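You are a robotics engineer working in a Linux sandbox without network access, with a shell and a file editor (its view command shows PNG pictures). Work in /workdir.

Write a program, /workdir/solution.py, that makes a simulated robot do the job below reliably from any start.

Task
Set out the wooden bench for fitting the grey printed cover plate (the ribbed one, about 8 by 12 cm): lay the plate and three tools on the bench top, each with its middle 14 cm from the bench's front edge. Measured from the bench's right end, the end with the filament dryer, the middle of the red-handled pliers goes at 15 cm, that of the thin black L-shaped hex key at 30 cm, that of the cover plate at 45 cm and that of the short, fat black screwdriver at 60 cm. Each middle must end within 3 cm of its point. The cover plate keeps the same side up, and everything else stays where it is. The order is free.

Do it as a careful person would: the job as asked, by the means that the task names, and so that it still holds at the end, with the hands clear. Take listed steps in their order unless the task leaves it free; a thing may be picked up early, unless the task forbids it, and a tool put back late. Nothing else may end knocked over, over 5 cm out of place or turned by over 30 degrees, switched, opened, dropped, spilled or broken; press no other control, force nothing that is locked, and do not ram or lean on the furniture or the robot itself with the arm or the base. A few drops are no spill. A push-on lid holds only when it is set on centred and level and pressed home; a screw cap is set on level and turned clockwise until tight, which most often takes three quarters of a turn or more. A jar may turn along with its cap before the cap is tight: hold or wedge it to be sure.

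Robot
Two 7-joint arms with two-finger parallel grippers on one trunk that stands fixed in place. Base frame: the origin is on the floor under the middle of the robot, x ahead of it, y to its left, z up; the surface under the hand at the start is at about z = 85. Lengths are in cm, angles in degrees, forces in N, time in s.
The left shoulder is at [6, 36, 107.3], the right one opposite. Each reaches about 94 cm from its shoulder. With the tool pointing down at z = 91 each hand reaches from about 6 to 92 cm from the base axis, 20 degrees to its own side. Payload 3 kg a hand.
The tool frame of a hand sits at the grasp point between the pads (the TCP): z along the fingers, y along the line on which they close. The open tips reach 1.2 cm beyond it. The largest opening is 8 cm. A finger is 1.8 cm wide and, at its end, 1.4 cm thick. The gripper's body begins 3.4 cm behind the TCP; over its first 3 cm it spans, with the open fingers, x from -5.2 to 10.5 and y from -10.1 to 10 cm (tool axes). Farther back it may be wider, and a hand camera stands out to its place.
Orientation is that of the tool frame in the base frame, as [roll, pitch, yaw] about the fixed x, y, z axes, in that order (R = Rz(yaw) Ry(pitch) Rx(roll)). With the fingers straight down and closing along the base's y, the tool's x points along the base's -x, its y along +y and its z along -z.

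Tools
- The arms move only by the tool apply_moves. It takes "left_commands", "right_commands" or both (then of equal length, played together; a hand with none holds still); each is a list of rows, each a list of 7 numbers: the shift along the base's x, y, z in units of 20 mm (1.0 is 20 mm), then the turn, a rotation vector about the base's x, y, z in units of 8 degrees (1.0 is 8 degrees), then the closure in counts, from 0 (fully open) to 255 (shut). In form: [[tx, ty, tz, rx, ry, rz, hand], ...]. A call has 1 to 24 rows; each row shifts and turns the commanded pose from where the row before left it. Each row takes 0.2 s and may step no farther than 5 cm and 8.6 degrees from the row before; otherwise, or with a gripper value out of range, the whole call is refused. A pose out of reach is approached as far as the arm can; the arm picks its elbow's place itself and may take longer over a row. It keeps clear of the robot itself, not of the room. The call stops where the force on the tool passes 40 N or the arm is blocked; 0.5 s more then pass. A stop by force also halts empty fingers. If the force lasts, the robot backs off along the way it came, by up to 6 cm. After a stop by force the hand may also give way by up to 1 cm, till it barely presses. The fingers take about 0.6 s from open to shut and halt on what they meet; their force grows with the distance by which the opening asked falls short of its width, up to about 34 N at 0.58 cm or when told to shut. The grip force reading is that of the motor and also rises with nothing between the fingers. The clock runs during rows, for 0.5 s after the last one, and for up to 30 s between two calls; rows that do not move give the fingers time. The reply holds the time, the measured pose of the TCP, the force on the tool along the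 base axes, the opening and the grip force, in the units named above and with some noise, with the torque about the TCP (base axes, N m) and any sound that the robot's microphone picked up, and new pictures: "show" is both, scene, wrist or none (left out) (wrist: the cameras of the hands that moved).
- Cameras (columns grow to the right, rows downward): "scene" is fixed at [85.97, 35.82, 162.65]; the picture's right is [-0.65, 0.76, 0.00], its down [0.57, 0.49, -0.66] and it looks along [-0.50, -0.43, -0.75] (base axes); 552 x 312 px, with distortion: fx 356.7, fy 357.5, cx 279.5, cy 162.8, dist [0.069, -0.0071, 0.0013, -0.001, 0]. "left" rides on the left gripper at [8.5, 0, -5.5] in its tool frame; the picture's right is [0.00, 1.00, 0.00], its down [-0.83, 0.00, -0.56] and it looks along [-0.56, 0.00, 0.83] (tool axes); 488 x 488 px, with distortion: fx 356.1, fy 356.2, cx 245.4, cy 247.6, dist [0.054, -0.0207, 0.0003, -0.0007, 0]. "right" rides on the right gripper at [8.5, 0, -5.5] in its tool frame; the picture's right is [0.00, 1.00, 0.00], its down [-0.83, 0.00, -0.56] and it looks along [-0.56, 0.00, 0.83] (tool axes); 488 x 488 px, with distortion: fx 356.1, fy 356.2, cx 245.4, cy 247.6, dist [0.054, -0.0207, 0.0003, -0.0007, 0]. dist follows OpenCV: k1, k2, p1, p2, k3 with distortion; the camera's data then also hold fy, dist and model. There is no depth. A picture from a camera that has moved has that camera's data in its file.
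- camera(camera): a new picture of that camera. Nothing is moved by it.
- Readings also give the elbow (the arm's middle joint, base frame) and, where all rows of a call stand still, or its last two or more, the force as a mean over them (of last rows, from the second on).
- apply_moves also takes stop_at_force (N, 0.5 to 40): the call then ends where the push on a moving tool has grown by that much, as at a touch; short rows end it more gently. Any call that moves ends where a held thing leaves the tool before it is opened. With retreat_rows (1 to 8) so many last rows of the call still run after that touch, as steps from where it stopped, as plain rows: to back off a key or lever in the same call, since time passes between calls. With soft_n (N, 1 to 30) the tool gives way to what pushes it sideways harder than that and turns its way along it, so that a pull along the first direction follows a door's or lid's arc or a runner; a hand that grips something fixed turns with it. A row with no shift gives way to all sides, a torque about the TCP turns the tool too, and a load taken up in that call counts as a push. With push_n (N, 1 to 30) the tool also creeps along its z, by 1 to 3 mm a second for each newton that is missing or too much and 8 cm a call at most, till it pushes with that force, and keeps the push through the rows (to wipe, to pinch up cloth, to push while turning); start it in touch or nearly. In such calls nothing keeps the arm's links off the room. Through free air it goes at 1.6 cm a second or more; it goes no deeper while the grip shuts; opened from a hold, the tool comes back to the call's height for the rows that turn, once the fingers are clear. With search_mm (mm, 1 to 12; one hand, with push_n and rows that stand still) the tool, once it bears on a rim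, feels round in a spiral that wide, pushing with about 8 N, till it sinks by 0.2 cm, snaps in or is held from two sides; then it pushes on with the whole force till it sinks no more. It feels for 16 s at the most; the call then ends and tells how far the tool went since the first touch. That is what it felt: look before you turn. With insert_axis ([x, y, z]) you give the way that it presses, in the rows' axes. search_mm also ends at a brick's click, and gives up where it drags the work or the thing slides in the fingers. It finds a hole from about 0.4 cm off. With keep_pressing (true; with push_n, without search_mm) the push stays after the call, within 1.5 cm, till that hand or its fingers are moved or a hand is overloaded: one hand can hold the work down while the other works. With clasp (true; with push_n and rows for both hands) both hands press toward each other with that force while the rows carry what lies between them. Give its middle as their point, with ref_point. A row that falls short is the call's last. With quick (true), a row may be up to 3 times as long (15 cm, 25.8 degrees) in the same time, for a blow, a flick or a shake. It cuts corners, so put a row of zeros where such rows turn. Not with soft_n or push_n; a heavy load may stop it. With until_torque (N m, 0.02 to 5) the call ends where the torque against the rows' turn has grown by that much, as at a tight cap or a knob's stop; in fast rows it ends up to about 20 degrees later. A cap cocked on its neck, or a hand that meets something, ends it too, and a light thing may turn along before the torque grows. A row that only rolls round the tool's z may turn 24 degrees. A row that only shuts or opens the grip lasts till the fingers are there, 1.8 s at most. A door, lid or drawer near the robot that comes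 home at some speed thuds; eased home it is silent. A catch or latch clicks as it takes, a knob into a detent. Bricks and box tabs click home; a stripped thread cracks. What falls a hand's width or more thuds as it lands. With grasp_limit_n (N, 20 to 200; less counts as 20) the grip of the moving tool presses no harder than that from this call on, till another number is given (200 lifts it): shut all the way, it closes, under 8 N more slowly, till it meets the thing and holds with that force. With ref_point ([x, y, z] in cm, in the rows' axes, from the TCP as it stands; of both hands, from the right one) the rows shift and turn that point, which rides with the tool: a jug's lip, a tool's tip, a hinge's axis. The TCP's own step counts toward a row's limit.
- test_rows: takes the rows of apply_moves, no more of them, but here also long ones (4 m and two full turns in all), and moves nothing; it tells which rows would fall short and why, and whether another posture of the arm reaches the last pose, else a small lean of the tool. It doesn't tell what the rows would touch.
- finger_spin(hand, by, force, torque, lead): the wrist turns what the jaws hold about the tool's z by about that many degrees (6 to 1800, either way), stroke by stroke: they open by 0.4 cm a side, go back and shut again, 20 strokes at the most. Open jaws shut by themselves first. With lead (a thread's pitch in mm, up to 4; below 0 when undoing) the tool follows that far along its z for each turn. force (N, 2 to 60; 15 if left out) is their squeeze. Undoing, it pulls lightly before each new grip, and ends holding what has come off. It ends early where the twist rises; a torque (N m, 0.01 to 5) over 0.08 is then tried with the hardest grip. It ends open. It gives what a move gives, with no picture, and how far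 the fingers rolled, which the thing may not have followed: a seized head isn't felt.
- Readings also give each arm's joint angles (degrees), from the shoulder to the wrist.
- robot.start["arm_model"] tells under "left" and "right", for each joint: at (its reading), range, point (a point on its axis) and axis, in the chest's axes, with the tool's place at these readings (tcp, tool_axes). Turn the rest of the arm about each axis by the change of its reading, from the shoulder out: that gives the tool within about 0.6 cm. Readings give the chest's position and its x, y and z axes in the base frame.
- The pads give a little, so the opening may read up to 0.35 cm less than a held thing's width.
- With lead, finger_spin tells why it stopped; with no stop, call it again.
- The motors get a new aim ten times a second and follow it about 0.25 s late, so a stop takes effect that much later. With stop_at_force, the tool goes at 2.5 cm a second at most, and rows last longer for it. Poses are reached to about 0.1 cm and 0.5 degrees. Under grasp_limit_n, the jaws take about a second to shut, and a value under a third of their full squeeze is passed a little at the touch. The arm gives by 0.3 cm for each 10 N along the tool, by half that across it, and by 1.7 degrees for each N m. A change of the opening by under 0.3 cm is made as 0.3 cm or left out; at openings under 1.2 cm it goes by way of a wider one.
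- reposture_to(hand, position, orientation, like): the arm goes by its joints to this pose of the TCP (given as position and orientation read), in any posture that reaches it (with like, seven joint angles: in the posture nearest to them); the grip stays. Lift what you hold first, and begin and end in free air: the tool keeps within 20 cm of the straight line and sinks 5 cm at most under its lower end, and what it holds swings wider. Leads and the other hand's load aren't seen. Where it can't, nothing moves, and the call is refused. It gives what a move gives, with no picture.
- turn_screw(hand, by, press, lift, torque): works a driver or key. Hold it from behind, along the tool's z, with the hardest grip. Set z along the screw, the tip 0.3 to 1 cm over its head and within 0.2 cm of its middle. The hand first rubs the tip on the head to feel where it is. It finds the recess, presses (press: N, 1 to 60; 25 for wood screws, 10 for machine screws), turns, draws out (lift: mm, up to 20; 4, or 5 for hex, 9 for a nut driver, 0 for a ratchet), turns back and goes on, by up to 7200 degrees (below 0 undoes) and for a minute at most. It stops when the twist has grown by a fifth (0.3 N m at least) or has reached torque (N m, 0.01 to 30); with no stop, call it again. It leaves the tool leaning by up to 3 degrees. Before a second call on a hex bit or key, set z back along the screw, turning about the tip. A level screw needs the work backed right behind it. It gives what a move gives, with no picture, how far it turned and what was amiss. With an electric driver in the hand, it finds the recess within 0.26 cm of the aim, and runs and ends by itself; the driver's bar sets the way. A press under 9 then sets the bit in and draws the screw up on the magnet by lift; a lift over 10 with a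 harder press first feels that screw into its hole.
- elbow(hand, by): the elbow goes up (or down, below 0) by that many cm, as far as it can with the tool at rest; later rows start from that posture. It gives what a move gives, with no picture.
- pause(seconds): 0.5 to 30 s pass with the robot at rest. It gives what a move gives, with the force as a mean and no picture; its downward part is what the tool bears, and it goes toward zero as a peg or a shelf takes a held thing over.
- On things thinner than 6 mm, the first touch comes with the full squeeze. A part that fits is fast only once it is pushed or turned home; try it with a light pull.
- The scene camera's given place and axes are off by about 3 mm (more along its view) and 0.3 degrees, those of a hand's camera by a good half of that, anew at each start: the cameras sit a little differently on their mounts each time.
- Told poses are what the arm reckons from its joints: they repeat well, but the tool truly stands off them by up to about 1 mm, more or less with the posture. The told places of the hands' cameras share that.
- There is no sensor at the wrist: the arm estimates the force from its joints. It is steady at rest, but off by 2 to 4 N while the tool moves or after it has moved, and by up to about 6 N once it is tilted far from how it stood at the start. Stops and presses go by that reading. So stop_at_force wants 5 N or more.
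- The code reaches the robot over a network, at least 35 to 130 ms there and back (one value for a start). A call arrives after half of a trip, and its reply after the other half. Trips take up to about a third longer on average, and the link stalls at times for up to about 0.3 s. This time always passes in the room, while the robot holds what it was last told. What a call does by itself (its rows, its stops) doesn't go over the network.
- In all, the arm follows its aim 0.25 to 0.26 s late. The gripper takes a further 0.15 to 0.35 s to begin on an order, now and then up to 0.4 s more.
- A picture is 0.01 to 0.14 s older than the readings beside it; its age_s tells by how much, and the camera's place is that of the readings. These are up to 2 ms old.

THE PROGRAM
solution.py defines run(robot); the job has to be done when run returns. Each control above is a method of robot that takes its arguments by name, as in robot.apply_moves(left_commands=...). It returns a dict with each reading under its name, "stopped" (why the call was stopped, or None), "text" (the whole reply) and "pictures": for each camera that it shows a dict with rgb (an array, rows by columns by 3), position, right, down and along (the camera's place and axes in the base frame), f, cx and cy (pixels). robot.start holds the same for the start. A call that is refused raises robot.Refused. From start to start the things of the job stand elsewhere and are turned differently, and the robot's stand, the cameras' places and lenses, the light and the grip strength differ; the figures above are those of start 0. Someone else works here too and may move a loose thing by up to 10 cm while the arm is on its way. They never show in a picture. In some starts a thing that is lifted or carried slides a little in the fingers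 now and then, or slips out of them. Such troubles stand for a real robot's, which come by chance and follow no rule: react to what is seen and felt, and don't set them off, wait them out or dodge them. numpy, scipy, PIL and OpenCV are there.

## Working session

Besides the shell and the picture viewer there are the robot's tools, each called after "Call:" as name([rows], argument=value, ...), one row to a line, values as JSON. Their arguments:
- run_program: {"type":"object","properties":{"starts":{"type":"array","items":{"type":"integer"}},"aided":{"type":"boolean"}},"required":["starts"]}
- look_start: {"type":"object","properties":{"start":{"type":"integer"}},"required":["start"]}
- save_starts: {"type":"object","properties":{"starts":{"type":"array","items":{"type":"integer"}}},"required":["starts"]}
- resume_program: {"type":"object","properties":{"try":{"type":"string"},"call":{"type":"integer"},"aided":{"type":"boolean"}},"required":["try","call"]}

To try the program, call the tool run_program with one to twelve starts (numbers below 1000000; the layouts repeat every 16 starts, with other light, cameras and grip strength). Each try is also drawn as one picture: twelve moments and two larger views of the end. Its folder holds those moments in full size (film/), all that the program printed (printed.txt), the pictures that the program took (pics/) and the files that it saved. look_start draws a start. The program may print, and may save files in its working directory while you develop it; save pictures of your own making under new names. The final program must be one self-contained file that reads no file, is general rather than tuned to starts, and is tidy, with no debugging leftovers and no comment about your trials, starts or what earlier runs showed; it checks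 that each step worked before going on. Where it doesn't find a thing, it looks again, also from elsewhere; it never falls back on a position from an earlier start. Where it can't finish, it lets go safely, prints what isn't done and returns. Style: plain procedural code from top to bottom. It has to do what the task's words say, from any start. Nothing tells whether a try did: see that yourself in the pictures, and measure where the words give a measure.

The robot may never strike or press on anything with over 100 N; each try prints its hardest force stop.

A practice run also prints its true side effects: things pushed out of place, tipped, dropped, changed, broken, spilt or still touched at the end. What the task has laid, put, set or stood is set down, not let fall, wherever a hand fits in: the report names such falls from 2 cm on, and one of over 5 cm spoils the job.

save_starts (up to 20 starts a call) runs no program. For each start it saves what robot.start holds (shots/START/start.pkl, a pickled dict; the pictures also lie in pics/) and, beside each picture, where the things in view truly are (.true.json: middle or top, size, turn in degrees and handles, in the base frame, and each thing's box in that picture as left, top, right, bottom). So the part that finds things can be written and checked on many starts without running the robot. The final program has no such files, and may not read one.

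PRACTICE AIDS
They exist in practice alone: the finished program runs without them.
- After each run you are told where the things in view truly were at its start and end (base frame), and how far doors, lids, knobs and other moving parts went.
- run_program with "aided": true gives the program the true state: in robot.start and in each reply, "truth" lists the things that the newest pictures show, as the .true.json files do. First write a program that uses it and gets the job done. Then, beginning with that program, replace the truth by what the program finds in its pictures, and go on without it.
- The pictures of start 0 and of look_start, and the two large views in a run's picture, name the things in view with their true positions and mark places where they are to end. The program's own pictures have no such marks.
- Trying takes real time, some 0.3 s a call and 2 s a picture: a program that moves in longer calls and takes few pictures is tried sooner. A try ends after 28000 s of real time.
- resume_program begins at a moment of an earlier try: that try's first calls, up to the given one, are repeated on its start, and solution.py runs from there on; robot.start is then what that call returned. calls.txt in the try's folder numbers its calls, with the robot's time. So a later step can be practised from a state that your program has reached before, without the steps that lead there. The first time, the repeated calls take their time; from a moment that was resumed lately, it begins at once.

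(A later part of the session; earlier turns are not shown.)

```bash
cd /workdir; cat dev/d_move.py dev/e_plan.py
```

```text
# ---------------------------------------------------------------- moving the hands

def pointing(yaw=0.0, lean=0.0):
    """Tool axes with the fingers down; lean tips them away from the camera's side."""
    return Rotation.from_euler("ZY", [yaw, 180 - lean], degrees=True)


def tip_height(lean):
    """Height of the TCP above a level surface that the finger tips touch."""
    return np.interp(lean, [0, 12, 20], [1.22, 1.35, 1.5])


def to_bench(job, point):
    return turned(np.array(point) - job["bench"]["origin"], -job["bench"]["yaw"])


def tcp(job, hand):
    return to_bench(job, job["reading"][hand + "_position"])


def gap(job, hand):
    return job["reading"][hand + "_finger_gap"]


def reaches(job, hand, place, axes, margin=1.0):
    wrist = place + axes.apply(WRIST)
    return np.linalg.norm(wrist - to_bench(job, SHOULDERS[hand])) < WRIST_REACH - margin


def shift(job, hand, by, turn=(0, 0, 0), step=4.0, **options):
    """Shift and turn the hand along a straight line; False if it was stopped."""
    by, turn = turned([by, turn], job["bench"]["yaw"])
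    count = int(np.ceil(max(1, np.linalg.norm(by) / step, np.linalg.norm(turn) / 8)))
    closure = round(255 * (1 - job["opening"][hand] / FULLY_OPEN))
    row = (by / count / 2).tolist() + (turn / count / 8).tolist() + [closure]
    for done in range(0, count, 24):
        rows = {hand + "_commands": [row] * min(24, count - done)}
        job["reading"] = job["robot"].apply_moves(**rows, **options)
        if job["reading"]["stopped"]:
            return False
    return True


def move(job, hand, place, axes, **options):
    """Take the hand to a pose; False if it didn't get there."""
    now = Rotation.from_euler("xyz", job["reading"][hand + "_orientation"], degrees=True)
    now = Rotation.from_euler("z", -job["bench"]["yaw"], degrees=True) * now
    turn = (axes * now.inv()).as_rotvec(degrees=True)
    return (shift(job, hand, place - tcp(job, hand), turn, **options)
            and np.linalg.norm(place - tcp(job, hand)) < 1.0)


def set_opening(job, hand, opening):
    job["opening"][hand] = float(np.clip(opening, 0, FULLY_OPEN))
    shift(job, hand, (0, 0, 0))


def feel_way(job, hand, place):
    """Creep to a place; False if the hand is held up twice at one spot on the way."""
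    left = np.inf
    for _ in range(5):
        arrived = shift(job, hand, place - tcp(job, hand), step=0.4, stop_at_force=TOUCH_FORCE)
        before, left = left, np.linalg.norm(place - tcp(job, hand))
        if arrived or left < 0.3:
            return True
        if left > before - 0.3:
            break
    return False


def touch(job, hand, place):
    """Lower the finger tips gently onto a surface; False unless they meet it about at place."""
    if not feel_way(job, hand, place + [0, 0, 0.6]):
        return False
    for _ in range(3):
        sink = place - [0, 0, 0.8] - tcp(job, hand)
        if shift(job, hand, sink, step=0.1, stop_at_force=TOUCH_FORCE):
            break
        if tcp(job, hand)[2] < place[2] + 0.25:
            return tcp(job, hand)[2] > place[2] - 0.5
    return False


def holding(job, hand):
    return job["opening"][hand] == 0 and gap(job, hand) > 0.15


def let_go(job, hand):
    """Set down whatever the hand holds, lift the hand clear and open it."""
    if holding(job, hand):
        feel_way(job, hand, np.append(tcp(job, hand)[:2], job["grip height"]))
        set_opening(job, hand, gap(job, hand) + 1.6)
    if tcp(job, hand)[2] < CLEAR_HEIGHT:
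        shift(job, hand, (0, 0, CLEAR_HEIGHT - tcp(job, hand)[2]), step=2.5)
    if job["opening"][hand] < FULLY_OPEN:
        set_opening(job, hand, FULLY_OPEN)


def look(job, hand):
    picture = job["robot"].camera(camera=hand)["pictures"][hand]
    return make_view(picture, gap(job, hand), job["bench"])


def look_from(job, hand, eye, lean):
    """A view with the hand's camera at that place, or nearer the robot if it is out of reach."""
    axes = pointing(0, lean)
    place = eye - axes.apply(CAMERA)
    for _ in range(20):
        if not reaches(job, hand, place, axes):
            place[0] -= 1
    move(job, hand, place, axes)
    return look(job, hand)


# ---------------------------------------------------------------- planning

def cells_under(shapes):
    """The map cells under convex shapes, each given by its corner points."""
    covered = np.zeros((len(MAP_U), len(MAP_V)), np.uint8)
    for points in shapes:
        fill(covered, (points[:, 1::-1] - [MAP_V[0], MAP_U[0]]) / CELL, 1)
    return np.argwhere(covered)


def clearances(space, cells, by=(0, 0)):
    """The distance to other things at each of these cells, once shifted."""
    at = np.clip(cells + np.int32(np.round(np.divide(by, CELL))), 0, np.array(space.shape) - 1)
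    return space[at[:, 0], at[:, 1]]


def hold(label, spot, yaw, lean, opening):
    """A way to set the hand on a thing: TCP and yaw in the thing's own frame."""
    return {"label": label, "spot": np.array(spot, float), "yaw": yaw, "lean": lean,
            "opening": opening}


def hand_pose(way, pose):
    return on_bench(way["spot"], pose), pointing(pose[2] + way["yaw"], way["lean"])


def finger_shapes(way, pose):
    place, axes = hand_pose(way, pose)
    faces = way["opening"] / 2 + np.array([0, 1.5])
    return [place + axes.apply([(x, side * y, 1.0) for x in (-0.9, 0.9) for y in faces])
            for side in (1, -1)]


def finger_clearance(space, way, pose):
    return clearances(space, cells_under(finger_shapes(way, pose))).min()


def back_room(job, way, pose):
    """How far the hand's body stays in front of the equipment along the back of the bench."""
    place, axes = hand_pose(way, pose)
    corners = place + axes.apply(HAND_CORNERS)
    overhang = np.where(corners[:, 2] > CONSOLE_HEIGHT + 1, 1.5, 0.0)
    return (job["back"] + overhang - corners[:, 0]).min()


def grips(name, pose):
    """The grips on a tool, best first, as (name, TCP, the tool's width there, opening)."""
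    if name == "hex key":
        long_leg = -1.55 * np.cos(np.radians(pose[3]))
        return [(f"long leg at {x}", (x, long_leg, tip_height(0)), 0.5, opening)
                for opening in (3.0, 2.0) for x in (1.0, 0.0, 2.0, -1.0, 3.0, -3.0)]
    if name == "screwdriver":
        handle = [(f"handle at {x}", (x, 0, 1.7), 3.4, opening)
                  for opening in (5.2, 4.6) for x in (-2.5, -2.0, -3.1)]
        return handle + [("shaft", (2.2, 0, 1.4), 0.55, 2.2)]
    opening = 7.2 + 8.2 * np.sin(np.radians(max(pose[3], 0)) / 2)
    handles = [("handles", (0.6, 0, 1.4), 4.8, min(opening, FULLY_OPEN))] if opening < 9 else []
    return handles + [("head", (5.4, 0, 1.4), 2.3, 4.6)]


def best_grip(job, hand, name, pose, space):
    """The grip on a tool that leaves the fingers room and has failed least, or None."""
    easy_yaw = 25 if hand == "right" else -25
    yaw = (pose[2] - easy_yaw + 90) % 180 - 90 + easy_yaw - pose[2]
    best, best_way = -np.inf, None
    for rank, (label, spot, width, opening) in enumerate(grips(name, pose)):
        way = dict(hold(label, spot, yaw, 0, opening), width=width)
        room = min(finger_clearance(space, way, pose), 0.7)
        score = room - 0.03 * rank - job["failed"].count(label)
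        if (score > best and back_room(job, way, pose) > 0
                and reaches(job, hand, *hand_pose(way, pose), margin=0.3)):
            best, best_way = score, way
    return best_way


def hooks(pose):
    """The ways to set the fingers behind the pliers' head and handle, best first:
    wide apart and in line with the pliers, or closer together and square to the bench."""
    side = 1 if np.sin(np.radians(pose[2])) < 0 else -1
    head = np.array([4.7, side * 1.25, 0])
    far, near = on_pliers_half(np.array([(-4.6, 2.7, 0), (-1.5, 2.55, 0)]), side, max(pose[3], 0))
    in_line = np.degrees(np.arctan2(head[1] - far[1], head[0] - far[0])) + side * 90
    for label, handle, yaw in (("wide hook", far, in_line), ("square hook", near, -pose[2])):
        stagger, span, _ = np.abs(turned(head - handle, -yaw))
        for lean, distance in ((20, 1.15), (28, 0.95)):
            offset = turned([distance + 0.65 * stagger, 0, tip_height(lean) + 0.3], yaw)
            if span > 4:
                yield hold(label, (head + handle) / 2 + offset, yaw, lean,
                           min(span - 1.4, FULLY_OPEN))


def best_hook(job, hand, pose, space):
    """The hook that has room, hasn't failed and keeps best off the dryer's controls, or None."""
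    best, best_way = -np.inf, None
    for rank, way in enumerate(hooks(pose)):
        farthest = np.vstack(finger_shapes(way, pose))[:, 0].max()
        score = min(job["back"] - DIAL_LENGTH - farthest, 0) - 0.2 * rank
        if (score > best and way["label"] not in job["failed"]
                and back_room(job, way, pose) > 0.5 and finger_clearance(space, way, pose) > 0
                and reaches(job, hand, *hand_pose(way, pose))):
            best, best_way = score, way
    return best_way


def best_press(job, hand, name, pose):
    """A way to set the finger tips on the plate or on the pliers' pivot, or None: of those
    that have failed least, the most upright and central one that there is room for."""
    if name == "pliers":
        top, opening, choices = (4.6, 0, 1.1), 0.3, ((15, 0), (22, 0), (28, 0))
    else:
        top, opening, choices = (0, 0, 2.0), 3.8, ((15, 0), (22, 0), (22, 1.5), (28, 2), (28, 3.5))
    ways = []
    for lean, forward in choices:
        spot = top + turned([-forward, 0, tip_height(lean)], -pose[2])
        way = hold(f"press on the {name} at {lean}, {forward}", spot, -pose[2], lean, opening)
        if back_room(job, way, pose) > 0.5 and reaches(job, hand, *hand_pose(way, pose)):
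            ways.append(way)
    return min(ways, key=lambda way: job["failed"].count(way["label"]), default=None)


def best_route(space, cells, routes):
    """The clearest of some routes, and the area of other things that it runs into.
    A route is a list of its corners, as shifts from where the cells are."""
    at_start = (clearances(space, cells) == 0).sum()
    ranked = []
    for index, route in enumerate(routes):
        cost, overlap = 0.0, 0.0
        for start, end in zip([np.zeros(2)] + route, route):
            length = np.linalg.norm(end - start)
            stops = np.linspace(start, end, int(np.ceil(length / 0.75)) + 1)[1:]
            for stop in stops:
                room = clearances(space, cells, stop)
                area = max((room == 0).sum() - at_start, 0) * CELL ** 2
                cost += length / len(stops) * (0.05 + max(1.5 - room.min(), 0) ** 2 + 2 * area)
                overlap = max(overlap, area)
        ranked.append((cost + 0.1 * len(route), index, overlap))
    _, index, overlap = min(ranked)
    return routes[index], overlap


def forward_shift(space, pose, pull):
    """The clearest straight shift that brings the pliers that much nearer the front."""
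    cells = cells_under([points for _, points in parts("pliers", pose)])
    routes = [[pull * np.array([-1, aside])] for aside in (0, -0.12, 0.12, -0.25, 0.25, -0.5, 0.5)]
    return best_route(space, cells, routes)[0][0]


def route_to(job, hand, name, pose, way, space, goal):
    """A thing's route to a goal, or to the nearest place in the row that is free and within
    this hand's reach, and the area that it runs into; the route is None if there is none."""
    place, axes = hand_pose(way, pose)
    shapes = [points for _, points in parts(name, pose)]
    cells = cells_under(shapes + finger_shapes(way, pose))
    to_goal = goal - pose[:2]
    for short in np.arange(0, max(abs(to_goal[1]) - 3, 1), 2):
        end = to_goal - [0, np.copysign(short, to_goal[1])]
        if (reaches(job, hand, place + [*end, 0], axes, margin=2.0)
                and (clearances(space, cells, end) == 0).sum() * CELL ** 2 < 1):
            break
    else:
        return None, 0.0
    routes = [[end]]
    for lane in [end[0], *np.arange(7, 27, 2) - pose[0]]:
        for aside in (0.0, -1.5, 1.5, 0.5 * end[1], 0.75 * end[1]):
            corners = np.array([(0, 0), (0, aside), (lane, aside), (lane, end[1]), end])
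            route = [b for a, b in zip(corners, corners[1:]) if np.any(a != b)]
            if all(reaches(job, hand, place + [*corner, 0], axes, margin=0.3) for corner in route):
                routes.append(route)
    return best_route(space, cells, routes)
```

```bash
cd /workdir; cat dev/f_work.py dev/g_run.py
```

```text
# ---------------------------------------------------------------- moving one thing

def checked_pose(job, hand, name, pose, slack):
    """A thing's pose after a new look, or None if it is more than slack from where it was."""
    view = look(job, hand)
    seen = fitted_pose(view, name, pose)
    fit, shown = match(view, name, seen)
    if fit < 0.5 or np.linalg.norm(seen[:2] - pose[:2]) > slack or abs(seen[2] - pose[2]) > 7:
        print(f"No longer in the same place: {name}.")
        return None
    return seen if shown > 0.9 else pose


def over(way, pose, rise):
    """The hand's pose on its way down to a thing: along the fingers, the last 2 cm plumb."""
    place, axes = hand_pose(way, pose)
    along = axes.apply([0, 0, 1.0])
    return place + [*(along[:2] * (2 - rise)), rise], axes


def approach(job, hand, name, pose, way):
    """Bring the hand down to just over a thing, looking between the fingers on the way.
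    Returns the thing's pose, or None if it has moved or the hand is held up."""
    job["opening"][hand] = max(way["opening"], 3.0)
    free = move(job, hand, *over(way, pose, 12))
    for rise, slack in ((8, 1.2), (4, 0.7)):
        free = free and move(job, hand, *over(way, pose, rise), step=2.0)
        if free:
            pose = checked_pose(job, hand, name, pose, slack)
            if pose is None:
                return None
    job["opening"][hand] = way["opening"]
    if free and feel_way(job, hand, over(way, pose, 2)[0]):
        return pose
    job["failed"].append(way["label"])
    return None


def follow(job, hand, route, **options):
    """Shift the hand along a route; False if it is stopped or its grip changes."""
    width = gap(job, hand)
    for start, end in zip([np.zeros(2)] + route, route):
        if not shift(job, hand, [*(end - start), 0], **options):
            return False
        if abs(gap(job, hand) - width) > min(0.6 * width + 0.05, 0.8):
            return False
    return True


def carry(job, hand, name, pose, way, space):
    """Grip a tool and carry it to just over its point, low enough that a fall does no harm."""
    if route_to(job, hand, name, pose, way, space, GOALS[name])[0] is None:
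        return "no free place"
    pose = approach(job, hand, name, pose, way)
    if pose is None:
        return "the approach was broken off"
    place = hand_pose(way, pose)[0]
    if name == "hex key":       # so thin that the tips must be just off the bench
        down = touch(job, hand, place) and shift(job, hand, (0, 0, 0.05))
    else:
        down = feel_way(job, hand, place)
    if not down:
        job["failed"].append(way["label"])
        return "a finger met something"
    job["grip height"] = tcp(job, hand)[2]
    set_opening(job, hand, 0)
    if not holding(job, hand) or abs(gap(job, hand) - way["width"]) > 1.0:
        job["failed"].append(way["label"])
        return "the grip missed"
    route, overlap = route_to(job, hand, name, pose, way, space, GOALS[name])
    if route is None:
        return "no free place"
    lifted = shift(job, hand, (0, 0, 1.5 if overlap < 0.5 else 4.0), step=1.0)
    if lifted and holding(job, hand) and follow(job, hand, route, step=2.0):
        return None
    set_opening(job, hand, 0)       # after a slip, the jaws may still be shutting
    return "held up on the way" if holding(job, hand) else "slipped out of the fingers"


def draw_forward(job, hand, pose, way, space):
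    """Draw the pliers away from the back with the fingers, to where they can be gripped."""
    pose = approach(job, hand, "pliers", pose, way)
    if pose is None:
        return "the approach was broken off"
    if not feel_way(job, hand, hand_pose(way, pose)[0]):
        job["failed"].append(way["label"])
        return "a finger met something"
    pull = forward_shift(space, pose, np.clip(pose[0] - (job["back"] - 16), 4, 12))
    drawn = follow(job, hand, [pull], step=1.0, stop_at_force=BUMP_FORCE)
    shift(job, hand, (0.5, 0, 0))
    return None if drawn else "held up on the way"


def slide(job, hand, name, pose, space, goal):
    """Press the finger tips lightly on a thing and slide it to a goal."""
    way = best_press(job, hand, name, pose)
    if way is None:
        return "out of reach"
    route, overlap = route_to(job, hand, name, pose, way, space, goal)
    if route is None or overlap > 3:
        return "no free way"
    planned, pose = pose, approach(job, hand, name, pose, way)
    if pose is None:
        return "the approach was broken off"
    if not touch(job, hand, hand_pose(way, pose)[0]):
        job["failed"].append(way["label"])
        return "the fingers missed the top"
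    if name == "cover plate" and checked_pose(job, hand, name, pose, 1.5) is None:
        return "the fingers landed off their spot"
    shift(job, hand, (0, 0, -0.25))
    route[-1] = route[-1] + planned[:2] - pose[:2]
    slid = follow(job, hand, route, step=1.0, stop_at_force=BUMP_FORCE)
    return None if slid else "held up on the way"


def work_on(job, hand, name, pose, views):
    """One attempt at a thing. Returns None, or what went wrong."""
    other = "left" if hand == "right" else "right"
    if not move(job, other, np.array(WAITING[other], float), pointing()):
        return "the other hand couldn't make room"
    view = look_from(job, hand, (pose[0] - 15, pose[1], 26), 0)
    score, pose = locate(view, name, job["back"], near=pose)
    if score < FAIR_MATCH:
        return "not found in the close look"
    space = clearance_map(views + [view], name, pose)
    if name == "cover plate":
        return slide(job, hand, name, pose, space, GOALS[name])
    grip = best_grip(job, hand, name, pose, space)
    room = -np.inf if grip is None else back_room(job, grip, pose)
    if name == "pliers" and room < DIAL_LENGTH + 1 and pose[0] > job["back"] - 18:
        hook = best_hook(job, hand, pose, space)
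        if hook is not None:
            return draw_forward(job, hand, pose, hook, space)
        if room < DIAL_LENGTH:
            return slide(job, hand, name, pose, space, pose[:2] + forward_shift(space, pose, 5))
    if grip is None:
        return "no room for a grip"
    return carry(job, hand, name, pose, grip, space)


# ---------------------------------------------------------------- the job

def adopt_corner(job, view):
    """Move the bench frame to the corner that a view shows; False if it shows none."""
    found = bench_corner(view)
    if found is not None:
        bench = job["bench"]
        job["bench"] = {"origin": bench["origin"] + turned(found[0], bench["yaw"]),
                        "yaw": bench["yaw"] + found[1]}
    return found is not None


def find_bench(job):
    """Find the bench's front right corner and the line of the equipment along its back."""
    for ahead, aside in ((38, 4), (38, -4), (28, 4), (48, 4), (38, 14)):
        eye = (SHOULDERS["right"][0] + ahead, SHOULDERS["right"][1] + aside, 45)
        if adopt_corner(job, look_from(job, "right", eye, -20)):
            break
    else:
        return False
    for eye in ((9, 20, 45), (8, 16, 42), (6, 22, 47)):
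        if adopt_corner(job, look_from(job, "right", eye, -15)):
            job["back"] = back_line(look(job, "right"))
            if job["back"] is not None:
                return True
    return False


def survey(job):
    """Views of the bench, and the poses of the things that they show."""
    views, poses, scores = [], {}, dict.fromkeys(GOALS, FAIR_MATCH)
    lower_hand_first = sorted(STATIONS, key=lambda station: tcp(job, station[0])[2])
    for station in lower_hand_first + SPARE_STATIONS:
        sought = [name for name in GOALS if station in STATIONS or scores[name] < SURE_MATCH]
        if not sought:
            break
        views.append(look_from(job, station[0], station[1], -10))
        for name in sought:
            score, pose = locate(views[-1], name, job["back"])
            if score > scores[name]:
                scores[name], poses[name] = score, pose
    return views, poses


def nearer_hand(job, name, pose):
    """The hand that reaches a thing and has the shorter stretch to it and to its point."""
    def stretch(hand):
        shoulder = to_bench(job, SHOULDERS[hand])[:2]
        to_thing, to_goal = (np.linalg.norm(at - shoulder) for at in (pose[:2], GOALS[name]))
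        return max(to_goal, to_thing) + 5 * max(to_thing - (WRIST_REACH - 3), 0)
    return min(SHOULDERS, key=stretch)


def lay_out(job):
    """Survey and move things until all lie in place or nothing more can be done."""
    attempts = dict.fromkeys(GOALS, 0)
    while True:
        views, poses = survey(job)
        job["off"] = {name: np.linalg.norm(poses[name][:2] - GOALS[name])
                      for name in GOALS if name in poses}
        to_do = [name for name, off in job["off"].items()
                 if off > AIM and attempts[name] < MAX_ATTEMPTS]
        if not to_do:
            return
        name = min(to_do, key=lambda name: attempts[name] // 5)
        attempts[name] += 1
        hand = nearer_hand(job, name, poses[name])
        trouble = work_on(job, hand, name, poses[name], views)
        let_go(job, hand)
        if trouble:
            print(f"Attempt {attempts[name]} at the {name}: {trouble}.")
        else:
            job["failed"].clear()


def run(robot):
    job = {"robot": robot, "reading": robot.start, "off": {}, "failed": [],
           "opening": dict.fromkeys(SHOULDERS, FULLY_OPEN),
           "bench": {"origin": np.array([0.0, 0.0, BENCH_HEIGHT]), "yaw": 0.0}}
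    try:
        if find_bench(job):
            lay_out(job)
        else:
            print("The bench's corner or its dryer wasn't found.")
    except robot.Refused as refusal:
        print(f"A move was refused: {refusal}")
        for hand in SHOULDERS:
            let_go(job, hand)
    for name in GOALS:
        if name not in job["off"]:
            print(f"Not done: {name}, not found.")
        else:
            verdict = "Done" if job["off"][name] < ALLOWED else "Not done"
            print(f"{verdict}: {name}, last seen {job['off'][name]:.1f} cm from the goal.")
```

Call:
run_program(starts=[60,61,62,63,64,65,66,67,68,69,70,71], aided=false)

```text
start 60: the program ran to its end; ended at 231 s after 136 calls; force stops 0; side effects: none; picture: runs/021_start60/film.png
truly, at the start (base frame, cm): pliers middle [78.6, -24.1, 85.8], turned -82.0 degrees; grey printed cover plate middle [85.8, -8.2, 86.0], turned 0.0 degrees; stubby screwdriver middle [75.9, 17.7, 86.6], turned -90.0 degrees; hex key middle [58.9, 29.5, 85.2], turned 0.0 degrees; orange desiccant cartridge middle [82.0, -41.0, 86.5], turned -30.0 degrees; dryer dial middle [89.4, -25.0, 88.7], turned to -35.0 degrees (shut -35.0, open 35.0); brass insert of the green block middle [81.5, 20.0, 86.6], slid to 0.0 (shut 0.0, open 0.6); green printed block middle [81.5, 20.0, 85.7], turned -90.0 degrees; brass insert of the white block middle [82.0, 28.0, 86.6], slid to 0.0 (shut 0.0, open 0.6); brass insert of the grey block middle [82.5, 12.0, 86.6], slid to 0.0 (shut 0.0, open 0.6); white printed block middle [82.0, 28.0, 85.7], turned -90.0 degrees; grey printed block middle [82.5, 12.0, 85.7], turned -90.0 degrees
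truly, at the end (base frame, cm): pliers middle [63.3, -34.4, 85.8], turned -81.0 degrees; finishing bench top top [78.0, 41.0, 85.0], turned -90.0 degrees; grey printed cover plate middle [63.9, -4.1, 86.0], turned 0.0 degrees; stubby screwdriver middle [64.3, 11.2, 86.6], turned -91.0 degrees; hex key middle [64.1, -19.1, 85.2], turned 0.0 degrees; heater lead middle [101.9, 14.5, 106.5]; brass insert of the green block middle [81.5, 20.0, 86.6], slid to 0.0 (shut 0.0, open 0.6); insert press handle middle [102.2, 22.5, 104.9], slid to -0.0 (shut 0.0, open 6.0); green printed block middle [81.5, 20.0, 85.7], turned -90.0 degrees; brass insert of the grey block middle [82.5, 12.0, 86.6], slid to 0.0 (shut 0.0, open 0.6); brass insert of the white block middle [82.0, 28.0, 86.6], slid to 0.0 (shut 0.0, open 0.6); grey printed block middle [82.5, 12.0, 85.7], turned -90.0 degrees; dryer dial middle [89.4, -25.0, 88.7], turned to -35.0 degrees (shut -35.0, open 35.0); white printed block middle [82.0, 28.0, 85.7], turned -90.0 degrees; orange desiccant cartridge middle [82.0, -41.0, 86.5], turned -30.0 degrees; dryer start key middle [89.6, -40.0, 88.8], slid to -0.0 (shut 0.0, open 0.3)
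truly, parts that move: dryer dial turns from -35 (shut) to 35 (open) degrees: -35 at the start, -35 to -35 on the way, -35 at the end; brass insert of the green block slides from 0 (shut) to 6 (open) mm: 0 at the start, 0 to 0 on the way, 0 at the end; brass insert of the white block slides from 0 (shut) to 6 (open) mm: 0 at the start, 0 to 0 on the way, 0 at the end; brass insert of the grey block slides from 0 (shut) to 6 (open) mm: 0 at the start, 0 to 0 on the way, 0 at the end; dryer start key slides from 0 (shut) to 3 (open) mm: -0 at the start, -0 to -0 on the way, -0 at the end; insert press handle slides from 0 (shut) to 60 (open) mm: -0 at the start, -0 to -0 on the way, -0 at the end; dryer lid turns from 0 (shut) to 100 (open) degrees: -0 at the start, -0 to -0 on the way, -0 at the end; insert press switch turns from -35 (shut) to 35 (open) degrees: -35 at the start, -35 to -35 on the way, -35 at the end
Done: pliers, last seen 0.3 cm from the goal.
Done: hex key, last seen 0.1 cm from the goal.
Done: screwdriver, last seen 0.2 cm from the goal.
Done: cover plate, last seen 0.4 cm from the goal.

start 61: the program ran to its end; ended at 265 s after 155 calls; force stops 0; side effects: none; picture: runs/021_start61/film.png
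truly, at the start (base frame, cm): pliers middle [76.8, -30.2, 85.8], turned -82.0 degrees; finishing bench top top [73.0, 36.0, 85.0], turned -90.0 degrees; grey printed cover plate middle [72.9, -15.7, 86.0], turned 0.0 degrees; stubby screwdriver middle [66.0, 10.7, 86.6], turned -90.0 degrees; hex key middle [63.3, 26.5, 85.2], turned 0.0 degrees; brass insert of the green block middle [76.5, 15.0, 86.6], slid to 0.0 (shut 0.0, open 0.6); green printed block middle [76.5, 15.0, 85.7], turned -90.0 degrees; brass insert of the white block middle [77.0, 23.0, 86.6], slid to 0.0 (shut 0.0, open 0.6); white printed block middle [77.0, 23.0, 85.7], turned -90.0 degrees; brass insert of the grey block middle [77.5, 7.0, 86.6], slid to 0.0 (shut 0.0, open 0.6); grey printed block middle [77.5, 7.0, 85.7], turned -90.0 degrees; orange desiccant cartridge middle [77.0, -46.0, 86.5], turned -30.0 degrees; support scrap middle [74.5, 37.3, 86.0], turned -97.0 degrees; dryer start key middle [84.6, -45.0, 88.8], slid to -0.0 (shut 0.0, open 0.3); yellow scrap tray middle [77.5, 36.5, 87.0], turned 0.0 degrees; support scrap middle [77.5, 36.5, 86.0], turned -88.0 degrees
truly, at the end (base frame, cm): pliers middle [58.3, -38.9, 85.8], turned -85.0 degrees; finishing bench top top [73.0, 36.0, 85.0], turned -90.0 degrees; grey printed cover plate middle [59.1, -8.9, 86.0], turned 0.0 degrees; stubby screwdriver middle [59.0, 6.2, 86.6], turned -91.0 degrees; hex key middle [59.2, -23.9, 85.2], turned 0.0 degrees; heater lead middle [96.9, 9.5, 106.5]; brass insert of the green block middle [76.5, 15.0, 86.6], slid to 0.0 (shut 0.0, open 0.6); insert press handle middle [97.2, 17.5, 104.9], slid to -0.0 (shut 0.0, open 6.0); green printed block middle [76.5, 15.0, 85.7],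 turned -90.0 degrees; brass insert of the grey block middle [77.5, 7.0, 86.6], slid to 0.0 (shut 0.0, open 0.6); brass insert of the white block middle [77.0, 23.0, 86.6], slid to 0.0 (shut 0.0, open 0.6); grey printed block middle [77.5, 7.0, 85.7], turned -90.0 degrees; dryer dial middle [84.4, -30.0, 88.7], turned to -35.0 degrees (shut -35.0, open 35.0); white printed block middle [77.0, 23.0, 85.7], turned -90.0 degrees; orange desiccant cartridge middle [77.0, -46.0, 86.5], turned -30.0 degrees; dryer start key middle [84.6, -45.0, 88.8], slid to -0.0 (shut 0.0, open 0.3)
truly, parts that move: brass insert of the green block slides from 0 (shut) to 6 (open) mm: 0 at the start, 0 to 0 on the way, 0 at the end; brass insert of the white block slides from 0 (shut) to 6 (open) mm: 0 at the start, 0 to 0 on the way, 0 at the end; brass insert of the grey block slides from 0 (shut) to 6 (open) mm: 0 at the start, 0 to 0 on the way, 0 at the end; dryer start key slides from 0 (shut) to 3 (open) mm: -0 at the start, -0 to -0 on the way, -0 at the end; insert press handle slides from 0 (shut) to 60 (open) mm: -0 at the start, -0 to -0 on the way, -0 at the end; dryer dial turns from -35 (shut) to 35 (open) degrees: -35 at the start, -35 to -35 on the way, -35 at the end; dryer lid turns from 0 (shut) to 100 (open) degrees: -0 at the start, -0 to -0 on the way, -0 at the end; insert press switch turns from -35 (shut) to 35 (open) degrees: -35 at the start, -35 to -35 on the way, -35 at the end
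Attempt 2 at the pliers: slipped out of the fingers.
Done: pliers, last seen 0.2 cm from the goal.
Done: hex key, last seen 0.2 cm from the goal.
Done: screwdriver, last seen 0.3 cm from the goal.
Done: cover plate, last seen 0.3 cm from the goal.

start 62: the program ran to its end; ended at 260 s after 160 calls; force stops 0; side effects: none; picture: runs/021_start62/film.png
truly, at the start (base frame, cm): pliers middle [78.6, -24.2, 85.8], turned -82.0 degrees; finishing bench top top [78.0, 41.0, 85.0], turned -90.0 degrees; grey printed cover plate middle [86.9, -9.4, 86.0], turned 0.0 degrees; stubby screwdriver middle [70.1, 14.7, 86.6], turned -90.0 degrees; hex key middle [63.8, 33.2, 85.2], turned 0.0 degrees; orange desiccant cartridge middle [82.0, -41.0, 86.5], turned -30.0 degrees; brass insert of the green block middle [81.5, 20.0, 86.6], slid to 0.0 (shut 0.0, open 0.6); green printed block middle [81.5, 20.0, 85.7], turned -90.0 degrees; brass insert of the grey block middle [82.5, 12.0, 86.6], slid to 0.0 (shut 0.0, open 0.6); brass insert of the white block middle [82.0, 28.0, 86.6], slid to 0.0 (shut 0.0, open 0.6); grey printed block middle [82.5, 12.0, 85.7], turned -90.0 degrees; white printed block middle [82.0, 28.0, 85.7], turned -90.0 degrees; dryer dial middle [89.4, -25.0, 88.7], turned to -35.0 degrees (shut -35.0, open 35.0); dryer start key middle [89.6, -40.0, 88.8], slid to -0.0 (shut 0.0, open 0.3); sanding block middle [84.0, 1.0, 86.5], turned -5.0 degrees; support scrap middle [79.5, 42.3, 86.0], turned -97.0 degrees
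truly, at the end (base frame, cm): pliers middle [63.5, -34.4, 85.8], turned -81.0 degrees; finishing bench top top [78.0, 41.0, 85.0], turned -90.0 degrees; grey printed cover plate middle [63.7, -3.8, 86.0], turned 0.0 degrees; stubby screwdriver middle [64.5, 11.5, 86.6], turned -79.0 degrees; hex key middle [64.2, -19.0, 85.2], turned 0.0 degrees; heater lead middle [101.9, 14.5, 106.5]; brass insert of the green block middle [81.5, 20.0, 86.6], slid to 0.0 (shut 0.0, open 0.6); insert press handle middle [102.2, 22.5, 104.9], slid to -0.0 (shut 0.0, open 6.0); green printed block middle [81.5, 20.0, 85.7], turned -90.0 degrees; brass insert of the grey block middle [82.5, 12.0, 86.6], slid to 0.0 (shut 0.0, open 0.6); brass insert of the white block middle [82.0, 28.0, 86.6], slid to 0.0 (shut 0.0, open 0.6); grey printed block middle [82.5, 12.0, 85.7], turned -90.0 degrees; dryer dial middle [89.4, -25.0, 88.7], turned to -35.0 degrees (shut -35.0, open 35.0); white printed block middle [82.0, 28.0, 85.7], turned -90.0 degrees; orange desiccant cartridge middle [82.0, -41.0, 86.5], turned -30.0 degrees; dryer start key middle [89.6, -40.0, 88.8], slid to -0.0 (shut 0.0, open 0.3)
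truly, parts that move: brass insert of the green block slides from 0 (shut) to 6 (open) mm: 0 at the start, 0 to 0 on the way, 0 at the end; brass insert of the grey block slides from 0 (shut) to 6 (open) mm: 0 at the start, 0 to 0 on the way, 0 at the end; brass insert of the white block slides from 0 (shut) to 6 (open) mm: 0 at the start, 0 to 0 on the way, 0 at the end; dryer dial turns from -35 (shut) to 35 (open) degrees: -35 at the start, -35 to -35 on the way, -35 at the end; dryer start key slides from 0 (shut) to 3 (open) mm: -0 at the start, -0 to -0 on the way, -0 at the end; insert press handle slides from 0 (shut) to 60 (open) mm: -0 at the start, -0 to -0 on the way, -0 at the end; dryer lid turns from 0 (shut) to 100 (open) degrees: -0 at the start, -0 to -0 on the way, -0 at the end; insert press switch turns from -35 (shut) to 35 (open) degrees: -35 at the start, -35 to -35 on the way, -35 at the end
Done: pliers, last seen 0.6 cm from the goal.
Done: hex key, last seen 0.3 cm from the goal.
Done: screwdriver, last seen 0.1 cm from the goal.
Done: cover plate, last seen 0.4 cm from the goal.

start 63: the program ran to its end; ended at 199 s after 112 calls; force stops 0; side effects: none; picture: runs/021_start63/film.png
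truly, at the start (base frame, cm): pliers middle [72.6, -25.5, 85.8], turned -82.0 degrees; finishing bench top top [73.0, 41.0, 85.0], turned -90.0 degrees; grey printed cover plate middle [80.4, -9.9, 86.0], turned 0.0 degrees; stubby screwdriver middle [65.8, 8.0, 86.6], turned -90.0 degrees; hex key middle [52.5, 25.9, 85.2], turned 0.0 degrees; orange desiccant cartridge middle [77.0, -41.0, 86.5], turned -30.0 degrees; dryer dial middle [84.4, -25.0, 88.7], turned to -35.0 degrees (shut -35.0, open 35.0); dryer start key middle [84.6, -40.0, 88.8], slid to -0.0 (shut 0.0, open 0.3); brass insert of the green block middle [76.5, 20.0, 86.6], slid to 0.0 (shut 0.0, open 0.6); green printed block middle [76.5, 20.0, 85.7], turned -90.0 degrees; brass insert of the grey block middle [77.5, 12.0, 86.6], slid to 0.0 (shut 0.0, open 0.6); brass insert of the white block middle [77.0, 28.0, 86.6], slid to 0.0 (shut 0.0, open 0.6); grey printed block middle [77.5, 12.0, 85.7], turned -90.0 degrees; white printed block middle [77.0, 28.0, 85.7], turned -90.0 degrees; sanding block middle [79.0, 1.0, 86.5], turned -5.0 degrees; support scrap middle [74.5, 42.3, 86.0], turned -97.0 degrees
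truly, at the end (base frame, cm): pliers middle [58.2, -34.5, 85.8], turned -81.0 degrees; finishing bench top top [73.0, 41.0, 85.0], turned -90.0 degrees; grey printed cover plate middle [58.9, -4.1, 86.0], turned 0.0 degrees; stubby screwdriver middle [59.0, 11.0, 86.6], turned -89.0 degrees; hex key middle [58.7, -19.3, 85.2], turned 0.0 degrees; brass insert of the green block middle [76.5, 20.0, 86.6], slid to 0.0 (shut 0.0, open 0.6); heater lead middle [96.9, 14.5, 106.5]; green printed block middle [76.5, 20.0, 85.7], turned -90.0 degrees; insert press handle middle [97.2, 22.5, 104.9], slid to -0.0 (shut 0.0, open 6.0); brass insert of the grey block middle [77.5, 12.0, 86.6], slid to 0.0 (shut 0.0, open 0.6); brass insert of the white block middle [77.0, 28.0, 86.6], slid to 0.0 (shut 0.0, open 0.6); dryer dial middle [84.4, -25.0, 88.7], turned to -35.0 degrees (shut -35.0, open 35.0); grey printed block middle [77.5, 12.0, 85.7], turned -90.0 degrees; white printed block middle [77.0, 28.0, 85.7], turned -90.0 degrees; orange desiccant cartridge middle [77.0, -41.0, 86.5], turned -30.0 degrees; dryer start key middle [84.6, -40.0, 88.8], slid to -0.0 (shut 0.0, open 0.3)
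truly, parts that move: dryer dial turns from -35 (shut) to 35 (open) degrees: -35 at the start, -35 to -35 on the way, -35 at the end; dryer start key slides from 0 (shut) to 3 (open) mm: -0 at the start, -0 to -0 on the way, -0 at the end; brass insert of the green block slides from 0 (shut) to 6 (open) mm: 0 at the start, 0 to 0 on the way, 0 at the end; brass insert of the grey block slides from 0 (shut) to 6 (open) mm: 0 at the start, 0 to 0 on the way, 0 at the end; brass insert of the white block slides from 0 (shut) to 6 (open) mm: 0 at the start, 0 to 0 on the way, 0 at the end; insert press handle slides from 0 (shut) to 60 (open) mm: -0 at the start, -0 to -0 on the way, -0 at the end; dryer lid turns from 0 (shut) to 100 (open) degrees: -0 at the start, -0 to -0 on the way, -0 at the end; insert press switch turns from -35 (shut) to 35 (open) degrees: -35 at the start, -35 to -35 on the way, -35 at the end
Done: pliers, last seen 0.4 cm from the goal.
Done: hex key, last seen 0.3 cm from the goal.
Done: screwdriver, last seen 0.2 cm from the goal.
Done: cover plate, last seen 0.2 cm from the goal.

start 64: the program ran to its end; ended at 219 s after 126 calls; force stops 0; side effects: none; picture: runs/021_start64/film.png
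truly, at the start (base frame, cm): pliers middle [60.1, -18.7, 85.8], turned -82.0 degrees; finishing bench top top [58.0, 46.0, 85.0], turned -90.0 degrees; grey printed cover plate middle [58.3, -3.2, 86.0], turned 0.0 degrees; stubby screwdriver middle [53.5, 23.7, 86.6], turned -90.0 degrees; hex key middle [38.2, 28.8, 85.2], turned 0.0 degrees; orange desiccant cartridge middle [62.0, -36.0, 86.5], turned -30.0 degrees; dryer dial middle [69.4, -20.0, 88.7], turned to -35.0 degrees (shut -35.0, open 35.0); insert press handle middle [82.2, 27.4, 104.9], slid to -0.0 (shut 0.0, open 6.0); dryer start key middle [69.6, -35.0, 88.8], slid to -0.0 (shut 0.0, open 0.3); brass insert of the white block middle [62.0, 33.0, 86.6], slid to 0.0 (shut 0.0, open 0.6); heater lead middle [81.9, 19.5, 106.5]; white printed block middle [62.0, 33.0, 85.7], turned -90.0 degrees; brass insert of the green block middle [61.5, 25.0, 86.6], slid to 0.0 (shut 0.0, open 0.6); green printed block middle [61.5, 25.0, 85.7], turned -90.0 degrees; yellow scrap tray middle [62.5, 46.5, 87.0], turned 0.0 degrees; support scrap middle [62.5, 46.5, 86.0], turned -88.0 degrees
truly, at the end (base frame, cm): pliers middle [43.3, -29.1, 85.8], turned -80.0 degrees; finishing bench top top [58.0, 46.0, 85.0], turned -90.0 degrees; grey printed cover plate middle [44.0, 1.2, 86.0], turned 0.0 degrees; stubby screwdriver middle [44.3, 15.8, 86.6], turned -89.0 degrees; hex key middle [44.4, -13.9, 85.2], turned 3.0 degrees; heater lead middle [81.9, 19.5, 106.5]; brass insert of the green block middle [61.5, 25.0, 86.6], slid to 0.0 (shut 0.0, open 0.6); insert press handle middle [82.2, 27.4, 104.9], slid to -0.0 (shut 0.0, open 6.0); green printed block middle [61.5, 25.0, 85.7], turned -90.0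 degrees; brass insert of the grey block middle [62.5, 17.0, 86.6], slid to 0.0 (shut 0.0, open 0.6); brass insert of the white block middle [62.0, 33.0, 86.6], slid to 0.0 (shut 0.0, open 0.6); grey printed block middle [62.5, 17.0, 85.7], turned -90.0 degrees; dryer dial middle [69.4, -20.0, 88.7], turned to -35.0 degrees (shut -35.0, open 35.0); white printed block middle [62.0, 33.0, 85.7], turned -90.0 degrees; orange desiccant cartridge middle [62.0, -36.0, 86.5], turned -30.0 degrees; dryer start key middle [69.6, -35.0, 88.8], slid to -0.0 (shut 0.0, open 0.3)
truly, parts that move: dryer dial turns from -35 (shut) to 35 (open) degrees: -35 at the start, -35 to -35 on the way, -35 at the end; insert press handle slides from 0 (shut) to 60 (open) mm: -0 at the start, -0 to -0 on the way, -0 at the end; dryer start key slides from 0 (shut) to 3 (open) mm: -0 at the start, -0 to -0 on the way, -0 at the end; brass insert of the white block slides from 0 (shut) to 6 (open) mm: 0 at the start, 0 to 0 on the way, 0 at the end; brass insert of the green block slides from 0 (shut) to 6 (open) mm: 0 at the start, 0 to 0 on the way, 0 at the end; brass insert of the grey block slides from 0 (shut) to 6 (open) mm: 0 at the start, 0 to 0 on the way, 0 at the end; dryer lid turns from 0 (shut) to 100 (open) degrees: -0 at the start, -0 to -0 on the way, -0 at the end; insert press switch turns from -35 (shut) to 35 (open) degrees: -35 at the start, -35 to -35 on the way, -35 at the end
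No longer in the same place: hex key.
Attempt 1 at the hex key: the approach was broken off.
Done: pliers, last seen 0.3 cm from the goal.
Done: hex key, last seen 0.3 cm from the goal.
Done: screwdriver, last seen 0.5 cm from the goal.
Done: cover plate, last seen 0.2 cm from the goal.

start 65: the program ran to its end; ended at 240 s after 134 calls; force stops 0; side effects: none; picture: runs/021_start65/film.png
truly, at the start (base frame, cm): pliers middle [74.4, -25.0, 85.8], turned -82.0 degrees; finishing bench top top [73.0, 41.0, 85.0], turned -90.0 degrees; grey printed cover plate middle [80.9, -9.2, 86.0], turned 0.0 degrees; stubby screwdriver middle [66.0, 19.1, 86.6], turned -90.0 degrees; hex key middle [62.2, 33.7, 85.2], turned 0.0 degrees; brass insert of the green block middle [76.5, 20.0, 86.6], slid to 0.0 (shut 0.0, open 0.6); brass insert of the grey block middle [77.5, 12.0, 86.6], slid to 0.0 (shut 0.0, open 0.6); green printed block middle [76.5, 20.0, 85.7], turned -90.0 degrees; grey printed block middle [77.5, 12.0, 85.7], turned -90.0 degrees; brass insert of the white block middle [77.0, 28.0, 86.6], slid to 0.0 (shut 0.0, open 0.6); white printed block middle [77.0, 28.0, 85.7], turned -90.0 degrees; heater lead middle [96.9, 14.5, 106.5]; insert press handle middle [97.2, 22.5, 104.9], slid to -0.0 (shut 0.0, open 6.0); sanding block middle [79.0, 1.0, 86.5], turned -5.0 degrees; orange desiccant cartridge middle [77.0, -41.0, 86.5], turned -30.0 degrees; insert press switch middle [90.2, 11.8, 87.3], turned to -35.0 degrees (shut -35.0, open 35.0)
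truly, at the end (base frame, cm): pliers middle [57.8, -34.3, 85.8], turned -80.0 degrees; finishing bench top top [73.0, 41.0, 85.0], turned -90.0 degrees; grey printed cover plate middle [58.7, -4.2, 86.0], turned 0.0 degrees; stubby screwdriver middle [58.7, 10.4, 86.6], turned -89.0 degrees; hex key middle [58.7, -19.4, 85.2], turned 0.0 degrees; brass insert of the green block middle [76.5, 20.0, 86.6], slid to 0.0 (shut 0.0, open 0.6); heater lead middle [96.9, 14.5, 106.5]; green printed block middle [76.5, 20.0, 85.7], turned -90.0 degrees; brass insert of the grey block middle [77.5, 12.0, 86.6], slid to 0.0 (shut 0.0, open 0.6); insert press handle middle [97.2, 22.5, 104.9], slid to -0.0 (shut 0.0, open 6.0); brass insert of the white block middle [77.0, 28.0, 86.6], slid to 0.0 (shut 0.0, open 0.6); grey printed block middle [77.5, 12.0, 85.7], turned -90.0 degrees; dryer dial middle [84.4, -25.0, 88.7], turned to -35.0 degrees (shut -35.0, open 35.0); white printed block middle [77.0, 28.0, 85.7], turned -90.0 degrees; orange desiccant cartridge middle [77.0, -41.0, 86.5], turned -30.0 degrees; dryer start key middle [84.6, -40.0, 88.8], slid to -0.0 (shut 0.0, open 0.3)
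truly, parts that move: brass insert of the green block slides from 0 (shut) to 6 (open) mm: 0 at the start, 0 to 0 on the way, 0 at the end; brass insert of the grey block slides from 0 (shut) to 6 (open) mm: 0 at the start, 0 to 0 on the way, 0 at the end; brass insert of the white block slides from 0 (shut) to 6 (open) mm: 0 at the start, 0 to 0 on the way, 0 at the end; insert press handle slides from 0 (shut) to 60 (open) mm: -0 at the start, -0 to -0 on the way, -0 at the end; insert press switch turns from -35 (shut) to 35 (open) degrees: -35 at the start, -35 to -35 on the way, -35 at the end; dryer dial turns from -35 (shut) to 35 (open) degrees: -35 at the start, -35 to -35 on the way, -35 at the end; dryer start key slides from 0 (shut) to 3 (open) mm: -0 at the start, -0 to -0 on the way, -0 at the end; dryer lid turns from 0 (shut) to 100 (open) degrees: -0 at the start, -0 to -0 on the way, -0 at the end
Attempt 2 at the pliers: slipped out of the fingers.
Done: pliers, last seen 0.7 cm from the goal.
Done: hex key, last seen 0.5 cm from the goal.
Done: screwdriver, last seen 0.1 cm from the goal.
Done: cover plate, last seen 0.5 cm from the goal.

start 66: the program ran to its end; ended at 280 s after 161 calls; force stops 0; side effects: dryer dial was changed; picture: runs/021_start66/film.png
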